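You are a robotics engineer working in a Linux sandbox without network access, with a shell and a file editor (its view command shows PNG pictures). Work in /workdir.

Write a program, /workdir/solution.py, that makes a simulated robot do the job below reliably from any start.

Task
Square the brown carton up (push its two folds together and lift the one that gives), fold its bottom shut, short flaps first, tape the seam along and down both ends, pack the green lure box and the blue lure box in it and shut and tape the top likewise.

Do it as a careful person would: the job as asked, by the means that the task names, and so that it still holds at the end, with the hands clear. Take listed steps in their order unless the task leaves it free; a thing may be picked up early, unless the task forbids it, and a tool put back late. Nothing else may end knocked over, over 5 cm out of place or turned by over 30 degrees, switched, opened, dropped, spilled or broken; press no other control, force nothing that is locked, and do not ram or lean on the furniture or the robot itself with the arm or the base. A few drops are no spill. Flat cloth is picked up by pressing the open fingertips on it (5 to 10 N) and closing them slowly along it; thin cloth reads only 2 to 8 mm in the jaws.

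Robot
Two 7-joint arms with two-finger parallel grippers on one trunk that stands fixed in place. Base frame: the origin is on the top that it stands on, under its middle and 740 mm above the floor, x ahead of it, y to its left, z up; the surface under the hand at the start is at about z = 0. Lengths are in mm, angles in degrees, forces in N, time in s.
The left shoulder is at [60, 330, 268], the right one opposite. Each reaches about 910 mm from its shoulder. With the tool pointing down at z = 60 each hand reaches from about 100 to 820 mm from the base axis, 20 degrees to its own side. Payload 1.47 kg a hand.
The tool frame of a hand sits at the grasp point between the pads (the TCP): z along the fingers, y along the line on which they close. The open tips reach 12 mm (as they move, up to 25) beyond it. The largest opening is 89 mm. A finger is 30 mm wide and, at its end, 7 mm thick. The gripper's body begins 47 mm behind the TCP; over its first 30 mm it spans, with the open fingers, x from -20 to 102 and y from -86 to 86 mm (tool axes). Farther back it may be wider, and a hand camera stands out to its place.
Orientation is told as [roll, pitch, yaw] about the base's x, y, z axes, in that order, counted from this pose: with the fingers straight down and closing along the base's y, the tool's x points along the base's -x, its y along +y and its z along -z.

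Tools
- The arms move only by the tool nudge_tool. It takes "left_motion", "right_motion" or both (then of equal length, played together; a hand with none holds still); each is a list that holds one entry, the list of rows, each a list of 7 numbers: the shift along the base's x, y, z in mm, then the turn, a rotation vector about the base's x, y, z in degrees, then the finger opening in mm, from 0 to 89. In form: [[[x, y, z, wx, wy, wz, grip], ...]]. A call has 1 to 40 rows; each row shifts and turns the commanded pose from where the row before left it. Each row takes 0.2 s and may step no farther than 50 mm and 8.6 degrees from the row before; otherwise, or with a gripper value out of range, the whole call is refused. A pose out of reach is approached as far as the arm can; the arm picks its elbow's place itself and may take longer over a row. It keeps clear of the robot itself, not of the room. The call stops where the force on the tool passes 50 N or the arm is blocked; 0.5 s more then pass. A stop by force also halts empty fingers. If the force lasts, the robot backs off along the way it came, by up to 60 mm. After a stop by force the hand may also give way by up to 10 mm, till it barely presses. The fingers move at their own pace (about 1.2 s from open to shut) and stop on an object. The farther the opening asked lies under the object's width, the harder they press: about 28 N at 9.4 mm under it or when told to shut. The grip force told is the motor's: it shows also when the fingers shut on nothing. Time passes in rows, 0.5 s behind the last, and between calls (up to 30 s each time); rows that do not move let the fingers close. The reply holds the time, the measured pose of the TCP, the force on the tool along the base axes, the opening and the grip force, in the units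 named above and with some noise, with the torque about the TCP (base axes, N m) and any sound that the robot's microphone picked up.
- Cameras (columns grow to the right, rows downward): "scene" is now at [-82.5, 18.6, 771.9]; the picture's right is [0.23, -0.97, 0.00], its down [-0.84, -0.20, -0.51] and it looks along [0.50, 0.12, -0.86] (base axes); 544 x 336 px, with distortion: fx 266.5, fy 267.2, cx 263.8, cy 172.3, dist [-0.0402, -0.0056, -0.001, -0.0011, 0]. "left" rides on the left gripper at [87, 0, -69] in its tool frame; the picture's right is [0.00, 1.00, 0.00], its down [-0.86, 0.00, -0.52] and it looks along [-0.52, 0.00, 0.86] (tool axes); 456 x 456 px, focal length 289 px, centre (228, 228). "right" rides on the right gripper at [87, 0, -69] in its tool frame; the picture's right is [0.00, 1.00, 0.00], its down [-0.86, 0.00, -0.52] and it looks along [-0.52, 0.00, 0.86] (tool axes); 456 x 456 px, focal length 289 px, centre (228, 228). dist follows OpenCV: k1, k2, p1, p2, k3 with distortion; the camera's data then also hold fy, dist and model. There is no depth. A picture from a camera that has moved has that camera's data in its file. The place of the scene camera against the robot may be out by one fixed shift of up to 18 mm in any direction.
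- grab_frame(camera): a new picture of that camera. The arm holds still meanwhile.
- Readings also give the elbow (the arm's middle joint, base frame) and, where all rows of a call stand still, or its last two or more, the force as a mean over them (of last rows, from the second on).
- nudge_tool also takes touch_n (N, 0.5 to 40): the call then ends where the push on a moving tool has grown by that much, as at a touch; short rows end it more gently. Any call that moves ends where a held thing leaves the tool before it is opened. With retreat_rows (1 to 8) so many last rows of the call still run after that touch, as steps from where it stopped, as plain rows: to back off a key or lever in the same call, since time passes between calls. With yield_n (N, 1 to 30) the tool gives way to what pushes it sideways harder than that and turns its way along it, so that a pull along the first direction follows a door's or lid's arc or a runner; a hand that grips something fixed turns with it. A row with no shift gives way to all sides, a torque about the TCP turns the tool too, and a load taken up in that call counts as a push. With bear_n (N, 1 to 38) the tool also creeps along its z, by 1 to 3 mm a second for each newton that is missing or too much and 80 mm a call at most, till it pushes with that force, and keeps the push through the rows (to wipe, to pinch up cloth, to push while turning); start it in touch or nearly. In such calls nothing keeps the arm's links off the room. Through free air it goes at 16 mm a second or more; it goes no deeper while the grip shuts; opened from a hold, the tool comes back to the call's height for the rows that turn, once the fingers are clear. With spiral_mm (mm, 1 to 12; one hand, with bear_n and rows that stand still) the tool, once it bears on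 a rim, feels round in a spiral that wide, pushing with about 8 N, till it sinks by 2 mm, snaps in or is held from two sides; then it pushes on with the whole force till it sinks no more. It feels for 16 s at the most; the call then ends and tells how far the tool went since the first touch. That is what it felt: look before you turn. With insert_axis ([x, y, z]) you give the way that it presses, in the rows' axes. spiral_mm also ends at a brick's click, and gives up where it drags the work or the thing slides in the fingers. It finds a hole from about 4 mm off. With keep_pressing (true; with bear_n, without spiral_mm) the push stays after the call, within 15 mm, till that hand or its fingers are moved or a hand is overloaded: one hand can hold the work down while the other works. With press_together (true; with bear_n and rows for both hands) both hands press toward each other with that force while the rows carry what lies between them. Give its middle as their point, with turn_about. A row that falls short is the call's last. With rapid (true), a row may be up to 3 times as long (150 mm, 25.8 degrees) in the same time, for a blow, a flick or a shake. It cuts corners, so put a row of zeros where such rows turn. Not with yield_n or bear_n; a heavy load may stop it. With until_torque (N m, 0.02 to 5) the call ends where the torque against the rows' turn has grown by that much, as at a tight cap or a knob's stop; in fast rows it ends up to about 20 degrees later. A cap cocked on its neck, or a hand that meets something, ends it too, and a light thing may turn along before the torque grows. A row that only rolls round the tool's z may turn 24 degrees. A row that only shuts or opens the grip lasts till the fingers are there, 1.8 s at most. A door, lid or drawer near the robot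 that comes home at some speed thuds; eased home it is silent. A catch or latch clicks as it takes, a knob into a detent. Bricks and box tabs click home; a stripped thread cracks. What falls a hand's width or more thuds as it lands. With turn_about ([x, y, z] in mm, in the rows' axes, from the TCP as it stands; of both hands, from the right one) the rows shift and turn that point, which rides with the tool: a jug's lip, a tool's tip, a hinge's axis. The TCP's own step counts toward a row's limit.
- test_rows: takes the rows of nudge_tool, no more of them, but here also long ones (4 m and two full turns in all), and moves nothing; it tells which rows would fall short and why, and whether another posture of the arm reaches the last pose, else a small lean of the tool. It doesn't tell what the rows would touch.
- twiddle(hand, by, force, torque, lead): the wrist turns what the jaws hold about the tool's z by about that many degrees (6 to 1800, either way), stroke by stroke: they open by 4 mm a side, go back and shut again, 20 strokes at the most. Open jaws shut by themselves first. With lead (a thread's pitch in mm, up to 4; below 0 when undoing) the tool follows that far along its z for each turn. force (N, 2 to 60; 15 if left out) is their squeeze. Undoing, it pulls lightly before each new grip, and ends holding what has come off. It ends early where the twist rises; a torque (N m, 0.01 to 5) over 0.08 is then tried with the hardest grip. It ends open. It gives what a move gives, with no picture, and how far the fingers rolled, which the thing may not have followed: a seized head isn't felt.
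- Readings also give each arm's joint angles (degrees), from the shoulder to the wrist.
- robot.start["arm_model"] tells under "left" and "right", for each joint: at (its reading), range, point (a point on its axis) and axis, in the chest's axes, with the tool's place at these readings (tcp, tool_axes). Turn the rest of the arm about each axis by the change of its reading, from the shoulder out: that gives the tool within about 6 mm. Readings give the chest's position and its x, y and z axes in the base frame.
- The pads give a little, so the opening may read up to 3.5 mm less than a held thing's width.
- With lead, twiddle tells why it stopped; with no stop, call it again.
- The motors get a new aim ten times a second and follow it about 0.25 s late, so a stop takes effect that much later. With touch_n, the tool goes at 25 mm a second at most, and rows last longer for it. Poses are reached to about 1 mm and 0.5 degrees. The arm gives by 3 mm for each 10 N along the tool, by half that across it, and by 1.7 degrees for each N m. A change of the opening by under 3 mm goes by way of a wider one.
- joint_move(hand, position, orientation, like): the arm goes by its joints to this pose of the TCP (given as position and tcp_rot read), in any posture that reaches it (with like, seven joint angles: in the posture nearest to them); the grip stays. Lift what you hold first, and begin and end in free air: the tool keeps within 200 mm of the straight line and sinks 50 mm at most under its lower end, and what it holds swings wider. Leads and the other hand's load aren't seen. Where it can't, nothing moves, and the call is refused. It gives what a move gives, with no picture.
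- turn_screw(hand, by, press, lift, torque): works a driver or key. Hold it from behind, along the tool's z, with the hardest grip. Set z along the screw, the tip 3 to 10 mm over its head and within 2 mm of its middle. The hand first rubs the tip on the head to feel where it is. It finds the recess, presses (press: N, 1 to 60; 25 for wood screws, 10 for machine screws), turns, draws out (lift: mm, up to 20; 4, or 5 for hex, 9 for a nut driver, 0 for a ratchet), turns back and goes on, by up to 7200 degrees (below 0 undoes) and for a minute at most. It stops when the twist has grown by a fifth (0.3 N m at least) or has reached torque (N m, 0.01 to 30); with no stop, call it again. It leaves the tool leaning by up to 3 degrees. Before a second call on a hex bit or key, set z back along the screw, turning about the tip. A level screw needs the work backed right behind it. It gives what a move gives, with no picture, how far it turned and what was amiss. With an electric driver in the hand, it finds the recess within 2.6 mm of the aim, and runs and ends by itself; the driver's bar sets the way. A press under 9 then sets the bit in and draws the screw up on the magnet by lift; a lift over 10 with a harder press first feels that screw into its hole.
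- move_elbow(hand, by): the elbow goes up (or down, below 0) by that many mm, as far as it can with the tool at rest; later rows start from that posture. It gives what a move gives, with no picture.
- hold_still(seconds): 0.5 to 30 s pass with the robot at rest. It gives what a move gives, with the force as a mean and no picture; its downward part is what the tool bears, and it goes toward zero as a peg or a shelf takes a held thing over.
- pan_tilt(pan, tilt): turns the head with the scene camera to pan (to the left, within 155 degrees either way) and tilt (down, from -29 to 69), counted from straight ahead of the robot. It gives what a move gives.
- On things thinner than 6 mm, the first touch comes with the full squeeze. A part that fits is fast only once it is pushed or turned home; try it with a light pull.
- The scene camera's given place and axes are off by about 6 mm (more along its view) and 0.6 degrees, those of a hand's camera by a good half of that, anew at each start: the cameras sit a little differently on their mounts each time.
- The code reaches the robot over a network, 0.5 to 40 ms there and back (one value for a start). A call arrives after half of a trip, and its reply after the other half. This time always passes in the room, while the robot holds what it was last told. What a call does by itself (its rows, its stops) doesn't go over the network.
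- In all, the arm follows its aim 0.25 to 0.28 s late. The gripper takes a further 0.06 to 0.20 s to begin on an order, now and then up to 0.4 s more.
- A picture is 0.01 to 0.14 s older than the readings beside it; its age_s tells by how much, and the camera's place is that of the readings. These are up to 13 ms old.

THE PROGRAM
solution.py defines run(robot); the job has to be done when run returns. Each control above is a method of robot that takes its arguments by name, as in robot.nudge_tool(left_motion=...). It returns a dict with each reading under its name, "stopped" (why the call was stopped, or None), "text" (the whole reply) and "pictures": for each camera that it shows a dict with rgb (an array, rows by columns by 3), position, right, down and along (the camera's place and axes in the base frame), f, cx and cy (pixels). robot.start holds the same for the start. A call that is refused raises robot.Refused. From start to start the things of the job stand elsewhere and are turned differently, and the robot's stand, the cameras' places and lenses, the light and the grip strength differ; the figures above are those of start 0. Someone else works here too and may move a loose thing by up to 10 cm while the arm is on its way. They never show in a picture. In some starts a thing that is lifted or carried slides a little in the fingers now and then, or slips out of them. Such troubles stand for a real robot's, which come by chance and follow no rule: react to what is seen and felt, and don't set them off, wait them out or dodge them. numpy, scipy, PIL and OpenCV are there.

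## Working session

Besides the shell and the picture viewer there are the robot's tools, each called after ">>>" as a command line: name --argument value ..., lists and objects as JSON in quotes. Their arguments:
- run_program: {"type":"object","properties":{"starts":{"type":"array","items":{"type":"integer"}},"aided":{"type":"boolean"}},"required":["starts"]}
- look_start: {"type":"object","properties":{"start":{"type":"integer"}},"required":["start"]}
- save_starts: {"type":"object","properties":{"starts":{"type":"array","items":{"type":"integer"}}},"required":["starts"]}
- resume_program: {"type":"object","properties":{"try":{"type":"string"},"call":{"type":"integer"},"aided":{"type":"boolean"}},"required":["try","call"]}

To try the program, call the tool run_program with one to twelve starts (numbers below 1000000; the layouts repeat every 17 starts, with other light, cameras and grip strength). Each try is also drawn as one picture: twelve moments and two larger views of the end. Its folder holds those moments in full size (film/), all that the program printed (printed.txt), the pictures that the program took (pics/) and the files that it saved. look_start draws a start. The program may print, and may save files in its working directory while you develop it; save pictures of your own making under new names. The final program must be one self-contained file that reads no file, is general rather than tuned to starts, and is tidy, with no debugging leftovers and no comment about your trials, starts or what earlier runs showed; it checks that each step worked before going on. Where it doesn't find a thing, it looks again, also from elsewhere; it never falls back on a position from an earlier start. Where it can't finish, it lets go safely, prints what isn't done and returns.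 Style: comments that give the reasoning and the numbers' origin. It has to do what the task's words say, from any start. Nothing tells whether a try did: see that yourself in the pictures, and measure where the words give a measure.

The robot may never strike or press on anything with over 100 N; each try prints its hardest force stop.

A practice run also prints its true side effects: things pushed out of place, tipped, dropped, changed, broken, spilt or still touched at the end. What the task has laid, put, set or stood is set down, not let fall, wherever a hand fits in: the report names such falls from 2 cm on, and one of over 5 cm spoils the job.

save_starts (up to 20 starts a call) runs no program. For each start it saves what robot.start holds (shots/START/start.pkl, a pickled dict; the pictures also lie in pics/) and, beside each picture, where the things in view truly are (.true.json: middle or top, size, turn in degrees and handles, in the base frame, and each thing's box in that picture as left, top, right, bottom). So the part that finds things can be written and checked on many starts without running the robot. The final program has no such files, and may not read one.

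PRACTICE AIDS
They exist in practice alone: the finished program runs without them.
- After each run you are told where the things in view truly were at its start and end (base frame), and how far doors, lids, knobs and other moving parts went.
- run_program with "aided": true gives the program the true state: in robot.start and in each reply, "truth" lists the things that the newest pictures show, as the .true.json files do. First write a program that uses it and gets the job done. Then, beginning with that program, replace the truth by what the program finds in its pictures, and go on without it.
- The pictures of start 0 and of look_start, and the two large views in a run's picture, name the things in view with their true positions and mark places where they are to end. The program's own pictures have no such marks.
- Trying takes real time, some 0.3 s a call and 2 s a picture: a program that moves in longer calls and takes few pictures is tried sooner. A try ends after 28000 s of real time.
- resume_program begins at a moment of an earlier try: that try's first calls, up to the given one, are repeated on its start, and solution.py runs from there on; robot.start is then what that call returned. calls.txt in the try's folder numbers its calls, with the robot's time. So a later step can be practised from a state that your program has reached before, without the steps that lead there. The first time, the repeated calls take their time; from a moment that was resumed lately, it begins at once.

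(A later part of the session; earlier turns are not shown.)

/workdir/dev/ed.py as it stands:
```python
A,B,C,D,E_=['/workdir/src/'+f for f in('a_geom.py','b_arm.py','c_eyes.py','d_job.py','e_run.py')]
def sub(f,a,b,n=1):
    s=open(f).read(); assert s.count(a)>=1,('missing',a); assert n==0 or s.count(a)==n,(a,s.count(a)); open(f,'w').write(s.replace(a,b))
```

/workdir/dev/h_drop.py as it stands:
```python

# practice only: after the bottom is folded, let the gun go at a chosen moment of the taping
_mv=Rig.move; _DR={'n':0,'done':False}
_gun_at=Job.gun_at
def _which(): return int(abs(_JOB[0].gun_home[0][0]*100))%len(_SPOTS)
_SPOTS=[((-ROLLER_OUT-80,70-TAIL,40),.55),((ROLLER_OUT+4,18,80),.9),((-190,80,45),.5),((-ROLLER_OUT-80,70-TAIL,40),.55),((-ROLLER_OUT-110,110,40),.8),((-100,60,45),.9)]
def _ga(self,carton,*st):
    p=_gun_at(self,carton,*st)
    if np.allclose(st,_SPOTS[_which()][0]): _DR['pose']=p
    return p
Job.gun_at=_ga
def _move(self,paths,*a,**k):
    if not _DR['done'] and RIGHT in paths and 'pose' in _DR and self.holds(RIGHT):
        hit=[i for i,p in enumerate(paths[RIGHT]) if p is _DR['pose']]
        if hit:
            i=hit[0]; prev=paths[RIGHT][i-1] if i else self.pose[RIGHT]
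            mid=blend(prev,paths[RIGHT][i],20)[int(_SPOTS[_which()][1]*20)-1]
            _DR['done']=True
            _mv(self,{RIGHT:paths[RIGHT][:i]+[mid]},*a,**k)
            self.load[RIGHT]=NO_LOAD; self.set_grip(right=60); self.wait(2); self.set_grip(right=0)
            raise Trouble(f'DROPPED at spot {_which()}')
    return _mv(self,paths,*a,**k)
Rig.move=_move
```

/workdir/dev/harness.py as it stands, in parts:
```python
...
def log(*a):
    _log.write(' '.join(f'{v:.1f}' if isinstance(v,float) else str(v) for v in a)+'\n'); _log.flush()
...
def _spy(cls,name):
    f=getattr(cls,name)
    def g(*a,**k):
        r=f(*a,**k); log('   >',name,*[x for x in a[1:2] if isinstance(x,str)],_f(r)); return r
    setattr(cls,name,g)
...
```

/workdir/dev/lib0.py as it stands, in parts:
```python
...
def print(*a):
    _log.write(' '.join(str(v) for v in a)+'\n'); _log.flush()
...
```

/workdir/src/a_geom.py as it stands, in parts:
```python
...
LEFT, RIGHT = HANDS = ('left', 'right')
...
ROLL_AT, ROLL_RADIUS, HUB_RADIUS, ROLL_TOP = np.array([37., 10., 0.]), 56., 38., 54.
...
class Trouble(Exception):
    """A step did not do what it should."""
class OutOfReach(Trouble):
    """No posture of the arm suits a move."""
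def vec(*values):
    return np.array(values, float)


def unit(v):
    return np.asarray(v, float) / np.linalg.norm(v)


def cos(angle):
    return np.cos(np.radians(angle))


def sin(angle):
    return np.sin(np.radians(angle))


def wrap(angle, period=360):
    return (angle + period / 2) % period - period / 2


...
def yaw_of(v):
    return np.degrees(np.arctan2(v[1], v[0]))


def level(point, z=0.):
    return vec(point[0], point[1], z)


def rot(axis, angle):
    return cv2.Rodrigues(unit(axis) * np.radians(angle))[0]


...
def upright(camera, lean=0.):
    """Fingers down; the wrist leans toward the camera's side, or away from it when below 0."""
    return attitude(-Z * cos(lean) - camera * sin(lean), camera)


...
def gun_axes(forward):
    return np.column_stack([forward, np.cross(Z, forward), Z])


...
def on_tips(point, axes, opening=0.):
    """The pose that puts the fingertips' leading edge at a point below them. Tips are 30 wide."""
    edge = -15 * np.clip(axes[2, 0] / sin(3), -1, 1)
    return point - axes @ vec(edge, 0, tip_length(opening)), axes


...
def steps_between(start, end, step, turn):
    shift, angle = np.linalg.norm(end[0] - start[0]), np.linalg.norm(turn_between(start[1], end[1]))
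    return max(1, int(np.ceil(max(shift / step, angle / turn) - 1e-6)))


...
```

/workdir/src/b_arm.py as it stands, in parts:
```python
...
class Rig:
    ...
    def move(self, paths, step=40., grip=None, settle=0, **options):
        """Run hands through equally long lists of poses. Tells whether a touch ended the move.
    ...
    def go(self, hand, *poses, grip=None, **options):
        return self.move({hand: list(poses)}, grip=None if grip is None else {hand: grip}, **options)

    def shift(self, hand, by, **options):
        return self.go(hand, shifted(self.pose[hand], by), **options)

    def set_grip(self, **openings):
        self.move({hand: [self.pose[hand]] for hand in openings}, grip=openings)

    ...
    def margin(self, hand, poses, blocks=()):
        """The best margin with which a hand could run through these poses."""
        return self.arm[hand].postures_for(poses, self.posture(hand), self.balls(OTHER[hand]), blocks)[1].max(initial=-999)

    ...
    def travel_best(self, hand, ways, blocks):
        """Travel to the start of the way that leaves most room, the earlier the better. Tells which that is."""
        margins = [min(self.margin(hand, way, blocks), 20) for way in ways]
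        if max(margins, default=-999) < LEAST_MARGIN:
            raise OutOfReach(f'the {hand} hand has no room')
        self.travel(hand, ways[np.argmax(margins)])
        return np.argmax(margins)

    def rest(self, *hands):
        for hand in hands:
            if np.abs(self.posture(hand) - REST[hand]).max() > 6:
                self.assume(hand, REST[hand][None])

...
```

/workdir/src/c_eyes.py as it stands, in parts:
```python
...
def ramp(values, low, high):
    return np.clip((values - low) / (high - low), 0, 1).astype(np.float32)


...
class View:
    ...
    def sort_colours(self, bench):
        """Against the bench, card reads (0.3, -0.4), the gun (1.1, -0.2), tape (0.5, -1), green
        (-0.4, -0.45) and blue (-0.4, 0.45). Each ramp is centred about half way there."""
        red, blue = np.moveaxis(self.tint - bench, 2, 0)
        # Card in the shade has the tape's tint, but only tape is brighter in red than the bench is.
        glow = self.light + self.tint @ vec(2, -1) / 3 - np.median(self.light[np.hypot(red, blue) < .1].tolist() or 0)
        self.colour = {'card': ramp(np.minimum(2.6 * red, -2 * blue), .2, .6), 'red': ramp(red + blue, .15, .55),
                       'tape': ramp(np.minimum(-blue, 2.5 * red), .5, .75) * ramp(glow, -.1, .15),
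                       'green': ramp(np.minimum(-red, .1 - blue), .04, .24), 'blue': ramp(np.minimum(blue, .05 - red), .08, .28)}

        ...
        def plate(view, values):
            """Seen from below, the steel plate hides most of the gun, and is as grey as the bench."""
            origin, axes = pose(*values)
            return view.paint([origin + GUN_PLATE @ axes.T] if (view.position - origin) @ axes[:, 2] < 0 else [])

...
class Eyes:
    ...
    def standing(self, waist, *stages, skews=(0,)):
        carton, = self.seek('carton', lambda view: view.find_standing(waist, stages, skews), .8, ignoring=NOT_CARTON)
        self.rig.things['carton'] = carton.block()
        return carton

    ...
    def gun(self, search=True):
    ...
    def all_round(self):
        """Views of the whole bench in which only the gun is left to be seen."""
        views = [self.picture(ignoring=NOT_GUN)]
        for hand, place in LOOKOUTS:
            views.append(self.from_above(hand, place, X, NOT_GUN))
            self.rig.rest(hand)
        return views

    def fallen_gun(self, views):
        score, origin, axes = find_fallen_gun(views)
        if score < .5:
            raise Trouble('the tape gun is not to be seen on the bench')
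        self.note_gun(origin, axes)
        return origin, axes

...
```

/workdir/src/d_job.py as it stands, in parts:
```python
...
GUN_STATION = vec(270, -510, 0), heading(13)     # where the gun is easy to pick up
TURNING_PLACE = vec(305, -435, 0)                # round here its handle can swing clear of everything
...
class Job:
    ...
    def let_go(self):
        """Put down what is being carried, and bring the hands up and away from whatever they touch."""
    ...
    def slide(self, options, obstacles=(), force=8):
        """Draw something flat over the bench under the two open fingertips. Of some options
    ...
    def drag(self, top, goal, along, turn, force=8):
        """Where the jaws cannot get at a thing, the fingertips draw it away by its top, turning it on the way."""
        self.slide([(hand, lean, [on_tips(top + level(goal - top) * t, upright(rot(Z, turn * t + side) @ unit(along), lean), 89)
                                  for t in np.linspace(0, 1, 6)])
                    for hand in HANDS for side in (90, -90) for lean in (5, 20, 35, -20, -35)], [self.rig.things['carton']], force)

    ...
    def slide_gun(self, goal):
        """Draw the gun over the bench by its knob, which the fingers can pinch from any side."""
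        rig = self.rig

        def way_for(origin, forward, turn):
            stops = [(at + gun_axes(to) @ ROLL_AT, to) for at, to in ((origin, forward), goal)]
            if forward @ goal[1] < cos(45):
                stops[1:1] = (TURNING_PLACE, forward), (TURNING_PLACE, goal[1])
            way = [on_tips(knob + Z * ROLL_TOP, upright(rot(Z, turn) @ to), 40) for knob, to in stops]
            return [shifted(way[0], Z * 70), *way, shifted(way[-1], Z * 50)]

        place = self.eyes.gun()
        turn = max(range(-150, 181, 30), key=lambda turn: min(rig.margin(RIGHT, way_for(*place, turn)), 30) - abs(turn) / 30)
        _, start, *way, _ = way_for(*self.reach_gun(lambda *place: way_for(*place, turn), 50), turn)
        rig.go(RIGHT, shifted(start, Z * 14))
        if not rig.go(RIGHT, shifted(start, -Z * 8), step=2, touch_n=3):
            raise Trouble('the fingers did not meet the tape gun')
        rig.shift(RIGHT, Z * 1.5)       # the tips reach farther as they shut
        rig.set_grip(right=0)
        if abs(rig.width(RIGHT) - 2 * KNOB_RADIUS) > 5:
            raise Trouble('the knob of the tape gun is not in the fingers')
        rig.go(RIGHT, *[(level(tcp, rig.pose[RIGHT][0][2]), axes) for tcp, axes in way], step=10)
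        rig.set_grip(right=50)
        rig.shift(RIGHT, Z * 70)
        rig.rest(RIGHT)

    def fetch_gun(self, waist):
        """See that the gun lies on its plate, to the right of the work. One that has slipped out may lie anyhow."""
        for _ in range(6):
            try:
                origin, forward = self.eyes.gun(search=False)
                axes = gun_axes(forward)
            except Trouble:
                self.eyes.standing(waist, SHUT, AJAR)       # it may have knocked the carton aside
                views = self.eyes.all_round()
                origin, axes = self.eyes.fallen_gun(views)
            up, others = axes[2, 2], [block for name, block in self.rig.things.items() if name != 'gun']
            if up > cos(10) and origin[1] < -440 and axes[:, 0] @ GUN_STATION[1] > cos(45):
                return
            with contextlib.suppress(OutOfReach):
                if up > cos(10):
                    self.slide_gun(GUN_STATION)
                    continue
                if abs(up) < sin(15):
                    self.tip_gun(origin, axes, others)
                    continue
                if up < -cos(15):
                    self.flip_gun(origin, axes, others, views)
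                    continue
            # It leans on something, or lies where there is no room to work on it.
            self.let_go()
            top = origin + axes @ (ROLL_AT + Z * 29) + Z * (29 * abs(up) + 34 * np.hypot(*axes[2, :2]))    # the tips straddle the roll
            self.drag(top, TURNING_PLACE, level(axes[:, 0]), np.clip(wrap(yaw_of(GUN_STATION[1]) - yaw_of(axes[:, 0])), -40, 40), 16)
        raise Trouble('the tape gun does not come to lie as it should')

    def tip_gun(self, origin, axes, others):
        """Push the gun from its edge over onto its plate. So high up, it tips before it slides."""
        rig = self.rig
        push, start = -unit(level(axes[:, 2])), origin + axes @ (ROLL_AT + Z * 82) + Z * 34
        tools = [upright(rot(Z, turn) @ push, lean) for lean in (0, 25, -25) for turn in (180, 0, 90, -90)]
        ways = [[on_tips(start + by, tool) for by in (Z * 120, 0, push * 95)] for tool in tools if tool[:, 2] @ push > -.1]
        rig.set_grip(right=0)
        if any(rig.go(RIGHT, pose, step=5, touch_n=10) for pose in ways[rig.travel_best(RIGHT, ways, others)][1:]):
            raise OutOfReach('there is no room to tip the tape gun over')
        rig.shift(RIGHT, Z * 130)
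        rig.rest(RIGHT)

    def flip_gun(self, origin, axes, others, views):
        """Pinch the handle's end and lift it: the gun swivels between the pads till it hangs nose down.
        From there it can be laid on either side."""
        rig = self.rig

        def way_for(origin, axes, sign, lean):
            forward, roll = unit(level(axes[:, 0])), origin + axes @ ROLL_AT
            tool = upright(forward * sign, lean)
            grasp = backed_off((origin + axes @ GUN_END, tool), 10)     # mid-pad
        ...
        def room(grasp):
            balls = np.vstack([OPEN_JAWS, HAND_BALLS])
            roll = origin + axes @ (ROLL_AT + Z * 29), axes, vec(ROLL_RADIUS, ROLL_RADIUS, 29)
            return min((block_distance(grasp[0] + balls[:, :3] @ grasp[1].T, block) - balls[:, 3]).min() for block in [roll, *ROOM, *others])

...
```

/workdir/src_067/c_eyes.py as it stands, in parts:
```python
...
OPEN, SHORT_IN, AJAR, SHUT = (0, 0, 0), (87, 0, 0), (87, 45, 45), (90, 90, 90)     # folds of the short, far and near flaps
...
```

```bash
cd /workdir; f() { awk "/DROP $2/{f=1} /FETCHED $2|LOST $2/{f=0} f" runs/083_start$1/log.txt | grep -vE "joint|pic left|find_|pic scene" | sed -E 's/(bbf|blue|brown|bw|fbf|green|lbf|rbf)[:@][^ ]* //g' | uniq -f3 | cut -c1-120; }; f 85 1 | grep -v "w88.[0-9] *$" | head -70; echo; f 84 0 | head -24
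```

```text
DROP 1 ([311.0, -254.0, 82.0], -90.0, 90)
#302 565s pic right redt@[311,-254,82]y-90t90
   > fallen_gun ([ 279.4 -256.9   89.2] ..)
#317 592s nudge R [ 345 -478  345] F[-0.3  0.5  0.1] w0.0 g21   
#319 600s nudge R [ 360 -277  111] F[ 0.7 -0.2  0. ] w0.0 g22 {'touch_n': 10}  
#320 604s nudge R [ 265 -284  111] F[ 0.3 -0.3  0.7] w0.0 g21 {'touch_n': 10}  
#321 605s nudge R [ 262 -283  243] F[ 0.4 -0.8  0.1] w0.0 g21   
   > tip_gun None
#323 608s nudge R [ 345 -479  345] F[0.8 0.1 1.5] w59.9   
#324 608s pic right redt@[224,-260,81]y-90t90
TROUBLE the gun is not to be seen as it should be
#339 631s pic right redt@[224,-260,81]y-90t90
   > fallen_gun ([ 194.1 -261.    88.6] ..)
#354 661s nudge R [ 345 -478  345] F[ 0.1 -0.3  0.6] w0.3 g23   
#356 669s nudge R [ 271 -284  123] F[-0.3  0.2  1.4] w0.3 g23 {'touch_n': 10} STOP row 25 (right hand): the force on the
#357 672s nudge R [ 278 -283  292] F[0.3 0.1 0.4] w0.3 g23   
#360 678s nudge R [ 213 -287  124] F[-0.7 -2.   0.4] w72.8   
#361 678s nudge R [ 213 -286  124] F[-0.7 -1.7  2.7] w89.0 {'touch_n': 3} STOP row 2 (right hand): the force on the tool
#362 682s nudge R [ 296 -440  119] F[-2.4  2.8 17.7] w90.0 {'bear_n': 16}  
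   > drag None
#365 684s pic right redt@[264,-387,87]y-64t90
   > fallen_gun ([ 240.4 -399.1   90.2] ..)
#380 716s nudge R [ 345 -478  345] F[ 0.2 -0.2  0. ] w0.0 g21   
#382 723s nudge R [ 322 -380  115] F[ 0.2 -0.3 -0.5] w0.0 g21 {'touch_n': 10}  
#383 727s nudge R [ 237 -420  114] F[-0.3  0.7  0.8] w0.0 g21 {'touch_n': 10}  
#384 729s nudge R [ 236 -420  245] F[-0.5  0.3 -0.6] w0.0 g20   
   > tip_gun None
#386 732s nudge R [ 345 -478  344] F[ 0.1 -0.3  0.4] w59.7   
#387 732s pic right redt@[193,-416,87]y-73t90
   > fallen_gun ([ 166.  -423.2   90.2] ..)
#402 759s nudge R [ 345 -478  345] F[-0.3  0.9  0.4] w0.0 g20   
#404 766s nudge R [ 247 -421  119] F[0.2 0.1 0.5] w0.0 g20 {'touch_n': 10}  
#405 770s nudge R [ 155 -445  119] F[ 0.9 -1.3  1.6] w0.0 g20 {'touch_n': 10}  
#406 772s nudge R [ 156 -443  250] F[-1.   0.7 -0.2] w0.0 g20   
   > tip_gun None
#408 775s nudge R [ 345 -478  345] F[0.  0.2 0.5] w59.9   
#409 775s pic right redt@[130,-419,89]y-115t68
   > fallen_gun ([ 116.3 -399.4   79.2] ..)
#426 807s nudge R [ 118 -438  126] F[0.3 0.9 0.7] w88.6 {'touch_n': 3} STOP row 4 (right hand): the force on the tool ch
#427 810s nudge R [ 288 -434  106] F[-5.8 -1.3 28.3] w90.6 {'bear_n': 16}  
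#428 812s nudge R [ 287 -435  129] F[0.2 1.2 1.8] w88.8  STOP row 3 (right hand): the held thing left the tool; the comm
   > drag None
#431 814s pic right redt@[315,-397,49]y-107t90
   > fallen_gun ([ 291.  -390.7   51.8] ..)
#446 841s nudge R [ 345 -478  345] F[ 0.6  0.  -0.3] w0.0 g22   
#448 849s nudge R [ 361 -447  114] F[0.  0.1 0. ] w0.0 g23 {'touch_n': 10}  
#449 853s nudge R [ 270 -424  114] F[ 0.  -2.2 -1. ] w0.0 g22 {'touch_n': 10}  
#450 854s nudge R [ 268 -424  243] F[-0.3  0.2  1.3] w0.0 g22   
   > tip_gun None
#452 857s nudge R [ 345 -478  345] F[-0.7  0.2  0.7] w59.9   
#453 857s pic right redt@[256,-374,49]y-127t90
   > fallen_gun ([ 234.4 -355.2   51.8] ..)
#468 884s nudge R [ 346 -479  345] F[ 0.1 -0.7 -0.3] w0.0 g23   
#470 892s nudge R [ 274 -432  118] F[-0.1  0.1 -0.5] w0.0 g23 {'touch_n': 10}  
#471 896s nudge R [ 212 -385  121] F[-0.1 -1.1  2.3] w0.0 g23 {'touch_n': 10} STOP row 19 (right hand): the force on the
#472 898s nudge R [ 216 -389  291] F[ 0.5 -0.5 -0.2] w0.0 g22   
#475 904s nudge R [ 225 -395  112] F[ 0.2  0.9 -0.1] w63.4   
#476 906s nudge R [ 224 -395   97] F[-0.2 -0.4  0.4] w88.6 {'touch_n': 3} STOP row 7 (right hand): the force on the tool
#477 908s nudge R [ 287 -434   38] F[ 0.5 -0.4 -0.4] w88.6 {'bear_n': 16}  
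   > drag None
TROUBLE the tape gun does not come to lie as it should
#480 911s pic right redt@[223,-345,51]y-134t48
#483 915s nudge R [ 345 -478  345] F[-0.1  1.3  0. ] w49.7   
#486 921s nudge R [ 201 -368   71] F[ 0.8 -0.2  0. ] w88.7 {'touch_n': 3} STOP row 6 (right hand): the force on the tool
#487 923s nudge R [ 295 -433   70] F[-6.3  3.  26.9] w89.5 {'bear_n': 16}  
   > drag None
#490 926s pic right redt@[292,-394,29]y-89t0
#493 929s nudge R [ 345 -478  345] F[0.2 0.4 0.1] w49.5   
#495 932s pic right redt@[292,-394,29]y-89t0
#496 934s nudge R [ 302 -430   91] F[0.4 0.3 0. ] w49.5   

DROP 0 ([375.0, -229.0, 49.0], -113.0, 90)
#208 411s pic right redt@[375,-229,49]y-113t90
   > fallen_gun ([ 348.7 -214.7   51.8] ..)
#223 438s nudge R [ 344 -478  344] F[-1.1  0.7 -0.4] w0.1 g22   
#225 446s nudge R [ 410 -283  114] F[-0.3  0.1 -0.4] w0.1 g22 {'touch_n': 10}  
#226 451s nudge R [ 323 -245  113] F[ 0.7 -1.8  0.4] w0.1 g21 {'touch_n': 10}  
#227 452s nudge R [ 321 -246  242] F[-0.6  0.5 -0.5] w0.1 g21   
   > tip_gun None
#229 455s nudge R [ 345 -478  344] F[-0.1 -0.1 -0.5] w59.8   
#230 455s pic right redt@[312,-195,49]y-134t90
   > fallen_gun ([ 290.9 -173.    51.7] ..)
#245 482s nudge R [ 344 -478  344] F[-0.1  0.1  0.7] w0.0 g22   
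#247 491s nudge R [ 325 -258  113] F[-0.1  0.7 -0.3] w0.0 g22 {'touch_n': 10}  
#248 496s nudge R [ 254 -193  114] F[ 0.4  0.5 -0.6] w0.0 g22 {'touch_n': 10}  
#249 497s nudge R [ 254 -191  242] F[-0.3 -0.6  0. ] w0.0 g22   
   > tip_gun None
#251 501s nudge R [ 344 -478  344] F[0.8 0.  0.5] w59.7   
#252 501s pic right lbf:90.0
#262 514s pic right redt@[256,-132,29]y-163t0
#265 518s pic right lbf:90.0
   > fallen_gun ([ 255.4 -124.4    0. ] ..)
#267 520s pic right lbf:90.0
#272 533s pic right redt@[256,-132,29]y-163t0
#274 535s pic right lbf:90.0
```

```bash
cd /workdir/dev; cat > e38.py <<'E'
from ed import *
sub(C,"""Each ramp is centred about half way there.\"\"\"""","""Each ramp is centred about half way there.\"\"\"""")
sub(C,"ramp(np.minimum(2.6 * red, -2 * blue), .2, .6)","ramp(np.minimum(2.6 * red, -2 * blue), .16, .44)")
s=open(D).read()
a=s.index('    def fetch_gun(self, waist):'); b=s.index('    def flip_gun(')
s=s[:a]+'''    def fetch_gun(self, waist):
        """See that the gun lies on its plate, to the right of the work. One that has slipped out may lie anyhow."""
        tried = None
        for _ in range(10):
            try:
                origin, forward = self.eyes.gun(search=False)
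                axes = gun_axes(forward)
            except Trouble:
                self.eyes.standing(waist, SHUT, AJAR)       # it may have knocked the carton aside
                views = self.eyes.all_round()
                origin, axes = self.eyes.fallen_gun(views)
            up, others = axes[2, 2], [block for name, block in self.rig.things.items() if name != 'gun']
            if up > cos(10) and origin[1] < -440 and axes[:, 0] @ GUN_STATION[1] > cos(45):
                return
            unmoved = tried is not None and steps_between(tried, (origin, axes), 15, 15) == 1
            tried = None if unmoved else (origin, axes)
            try:
                if up > cos(10) and not unmoved:
                    self.slide_gun(GUN_STATION)
                elif abs(up) < sin(15) and not unmoved:
                    self.tip_gun(origin, axes, others)
                elif up < -cos(15) and not unmoved:
                    self.flip_gun(origin, axes, others, views)
                else:       # it leans on something, or lies where there is no room to work on it
                    self.drag_gun(origin, axes)
            except Trouble as trouble:
                print(f'Could not fetch the tape gun: {trouble}.')
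                self.let_go()
        raise Trouble('the tape gun does not come to lie as it should')

    def drag_gun(self, origin, axes):
        """The fingertips straddle the roll, which is 29 thick from its middle plane."""
        top = origin + axes @ (ROLL_AT + Z * 29) + Z * (29 * abs(axes[2, 2]) + 34 * np.hypot(*axes[2, :2]))
        self.drag(top, TURNING_PLACE, level(axes[:, 0]), np.clip(wrap(yaw_of(GUN_STATION[1]) - yaw_of(axes[:, 0])), -40, 40), 16)

    def tip_gun(self, origin, axes, others):
        """Push the gun from its edge over onto its plate. The fingertips rise as the roll's face does
        when it tips, or their friction would hold it down and it would only slide."""
        rig = self.rig
        push, start = -unit(level(axes[:, 2])), origin + axes @ (ROLL_AT + Z * 82) + Z * 20
        tools = [upright(rot(Z, turn) @ push, lean) for lean in (0, 25, -25) for turn in (180, 0, 90, -90)]
        ways = [[on_tips(start + by, tool) for by in (Z * 130, 0, push * 50 + Z * 27, push * 90 + Z * 27)]
                for tool in tools if tool[:, 2] @ push > -.1]
        rig.set_grip(right=0)
        if any(rig.go(RIGHT, pose, step=5, touch_n=10) for pose in ways[rig.travel_best(RIGHT, ways, others)][1:]):
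            raise Trouble('there is no room to tip the tape gun over')
        rig.shift(RIGHT, Z * 130)
        rig.rest(RIGHT)

'''+s[b:]
open(D,'w').write(s)
sub(D,"""        turn = max(range(-150, 181, 30), key=lambda turn: min(rig.margin(RIGHT, way_for(*place, turn)), 30) - abs(turn) / 30)
""","""        turn = max(range(-150, 181, 30), key=lambda turn: min(
            rig.margin(RIGHT, way_for(*place, turn), [rig.things['carton']]), 30) - abs(turn) / 30)
""")
sub(D,"""axes, vec(ROLL_RADIUS, ROLL_RADIUS, 29)
""","""axes, vec(ROLL_RADIUS, ROLL_RADIUS, 29) + 8
""")
E
PYTHONPATH=. python3 e38.py; grep -n "OutOfReach" ../src/*.py; sed -n '/def sort_colours/,/def agreement/p' ../src/c_eyes.py
```

```text
../src/a_geom.py:63:class OutOfReach(Trouble):
../src/b_arm.py:270:            raise OutOfReach(f'the {hand} hand cannot reach {np.round(poses[0][0])}')
../src/b_arm.py:278:            raise OutOfReach(f'the {hand} hand has no room')
    def sort_colours(self, bench):
        """Against the bench, card reads (0.3, -0.4), the gun (1.1, -0.2), tape (0.5, -1), green
        (-0.4, -0.45) and blue (-0.4, 0.45). Each ramp is centred about half way there."""
        red, blue = np.moveaxis(self.tint - bench, 2, 0)
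        # Card in the shade has the tape's tint, but only tape is brighter in red than the bench is.
        glow = self.light + self.tint @ vec(2, -1) / 3 - np.median(self.light[np.hypot(red, blue) < .1].tolist() or 0)
        self.colour = {'card': ramp(np.minimum(2.6 * red, -2 * blue), .16, .44), 'red': ramp(red + blue, .15, .55),
                       'tape': ramp(np.minimum(-blue, 2.5 * red), .5, .75) * ramp(glow, -.1, .15),
                       'green': ramp(np.minimum(-red, .1 - blue), .04, .24), 'blue': ramp(np.minimum(blue, .05 - red), .08, .28)}

    def agreement(self, solids, marked, known):
```

```bash
cd /workdir/dev; cat > e39.py <<'E'
from ed import *
sub(A,'''class OutOfReach(Trouble):
    """No posture of the arm suits a move."""


''','')
s=open(B).read().replace('OutOfReach','Trouble'); open(B,'w').write(s)
E
PYTHONPATH=. python3 e39.py; grep -c OutOfReach ../src/*.py; cat > h_spy.py <<'E'

for _n in('slide_gun','flip_gun','tip_gun','lay_gun'): _spy(Job,_n)
import builtins
def print(*a): log('PRINT',*a); builtins.print(*a)
E
sed -i '$d' h_cycles.py; ./b 0 99 0 h_drop.py h_spy.py; cat sm
```

```text
../src/a_geom.py:0
../src/b_arm.py:0
../src/c_eyes.py:0
../src/d_job.py:0
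../src/e_run.py:0
ok
#!/bin/bash
# summary of a batch's troubles
cd /workdir/runs; b=${1:-$(ls | sort | tail -1 | cut -c1-3)}
for d in $(ls -d ${b}_* | sort -V); do echo -n "$d: "; awk '/^=====/{s=$2} /^#/{c=$1} /TROUBLE|Traceback/{t=substr($0,9,'${W:-70}'); if(t!=p) printf "\n    [%s %s] %s",s,c,t; else printf " (again)"; p=t} /thud|snap|crack/{ } END{print ""}' $d/log.txt; done
```

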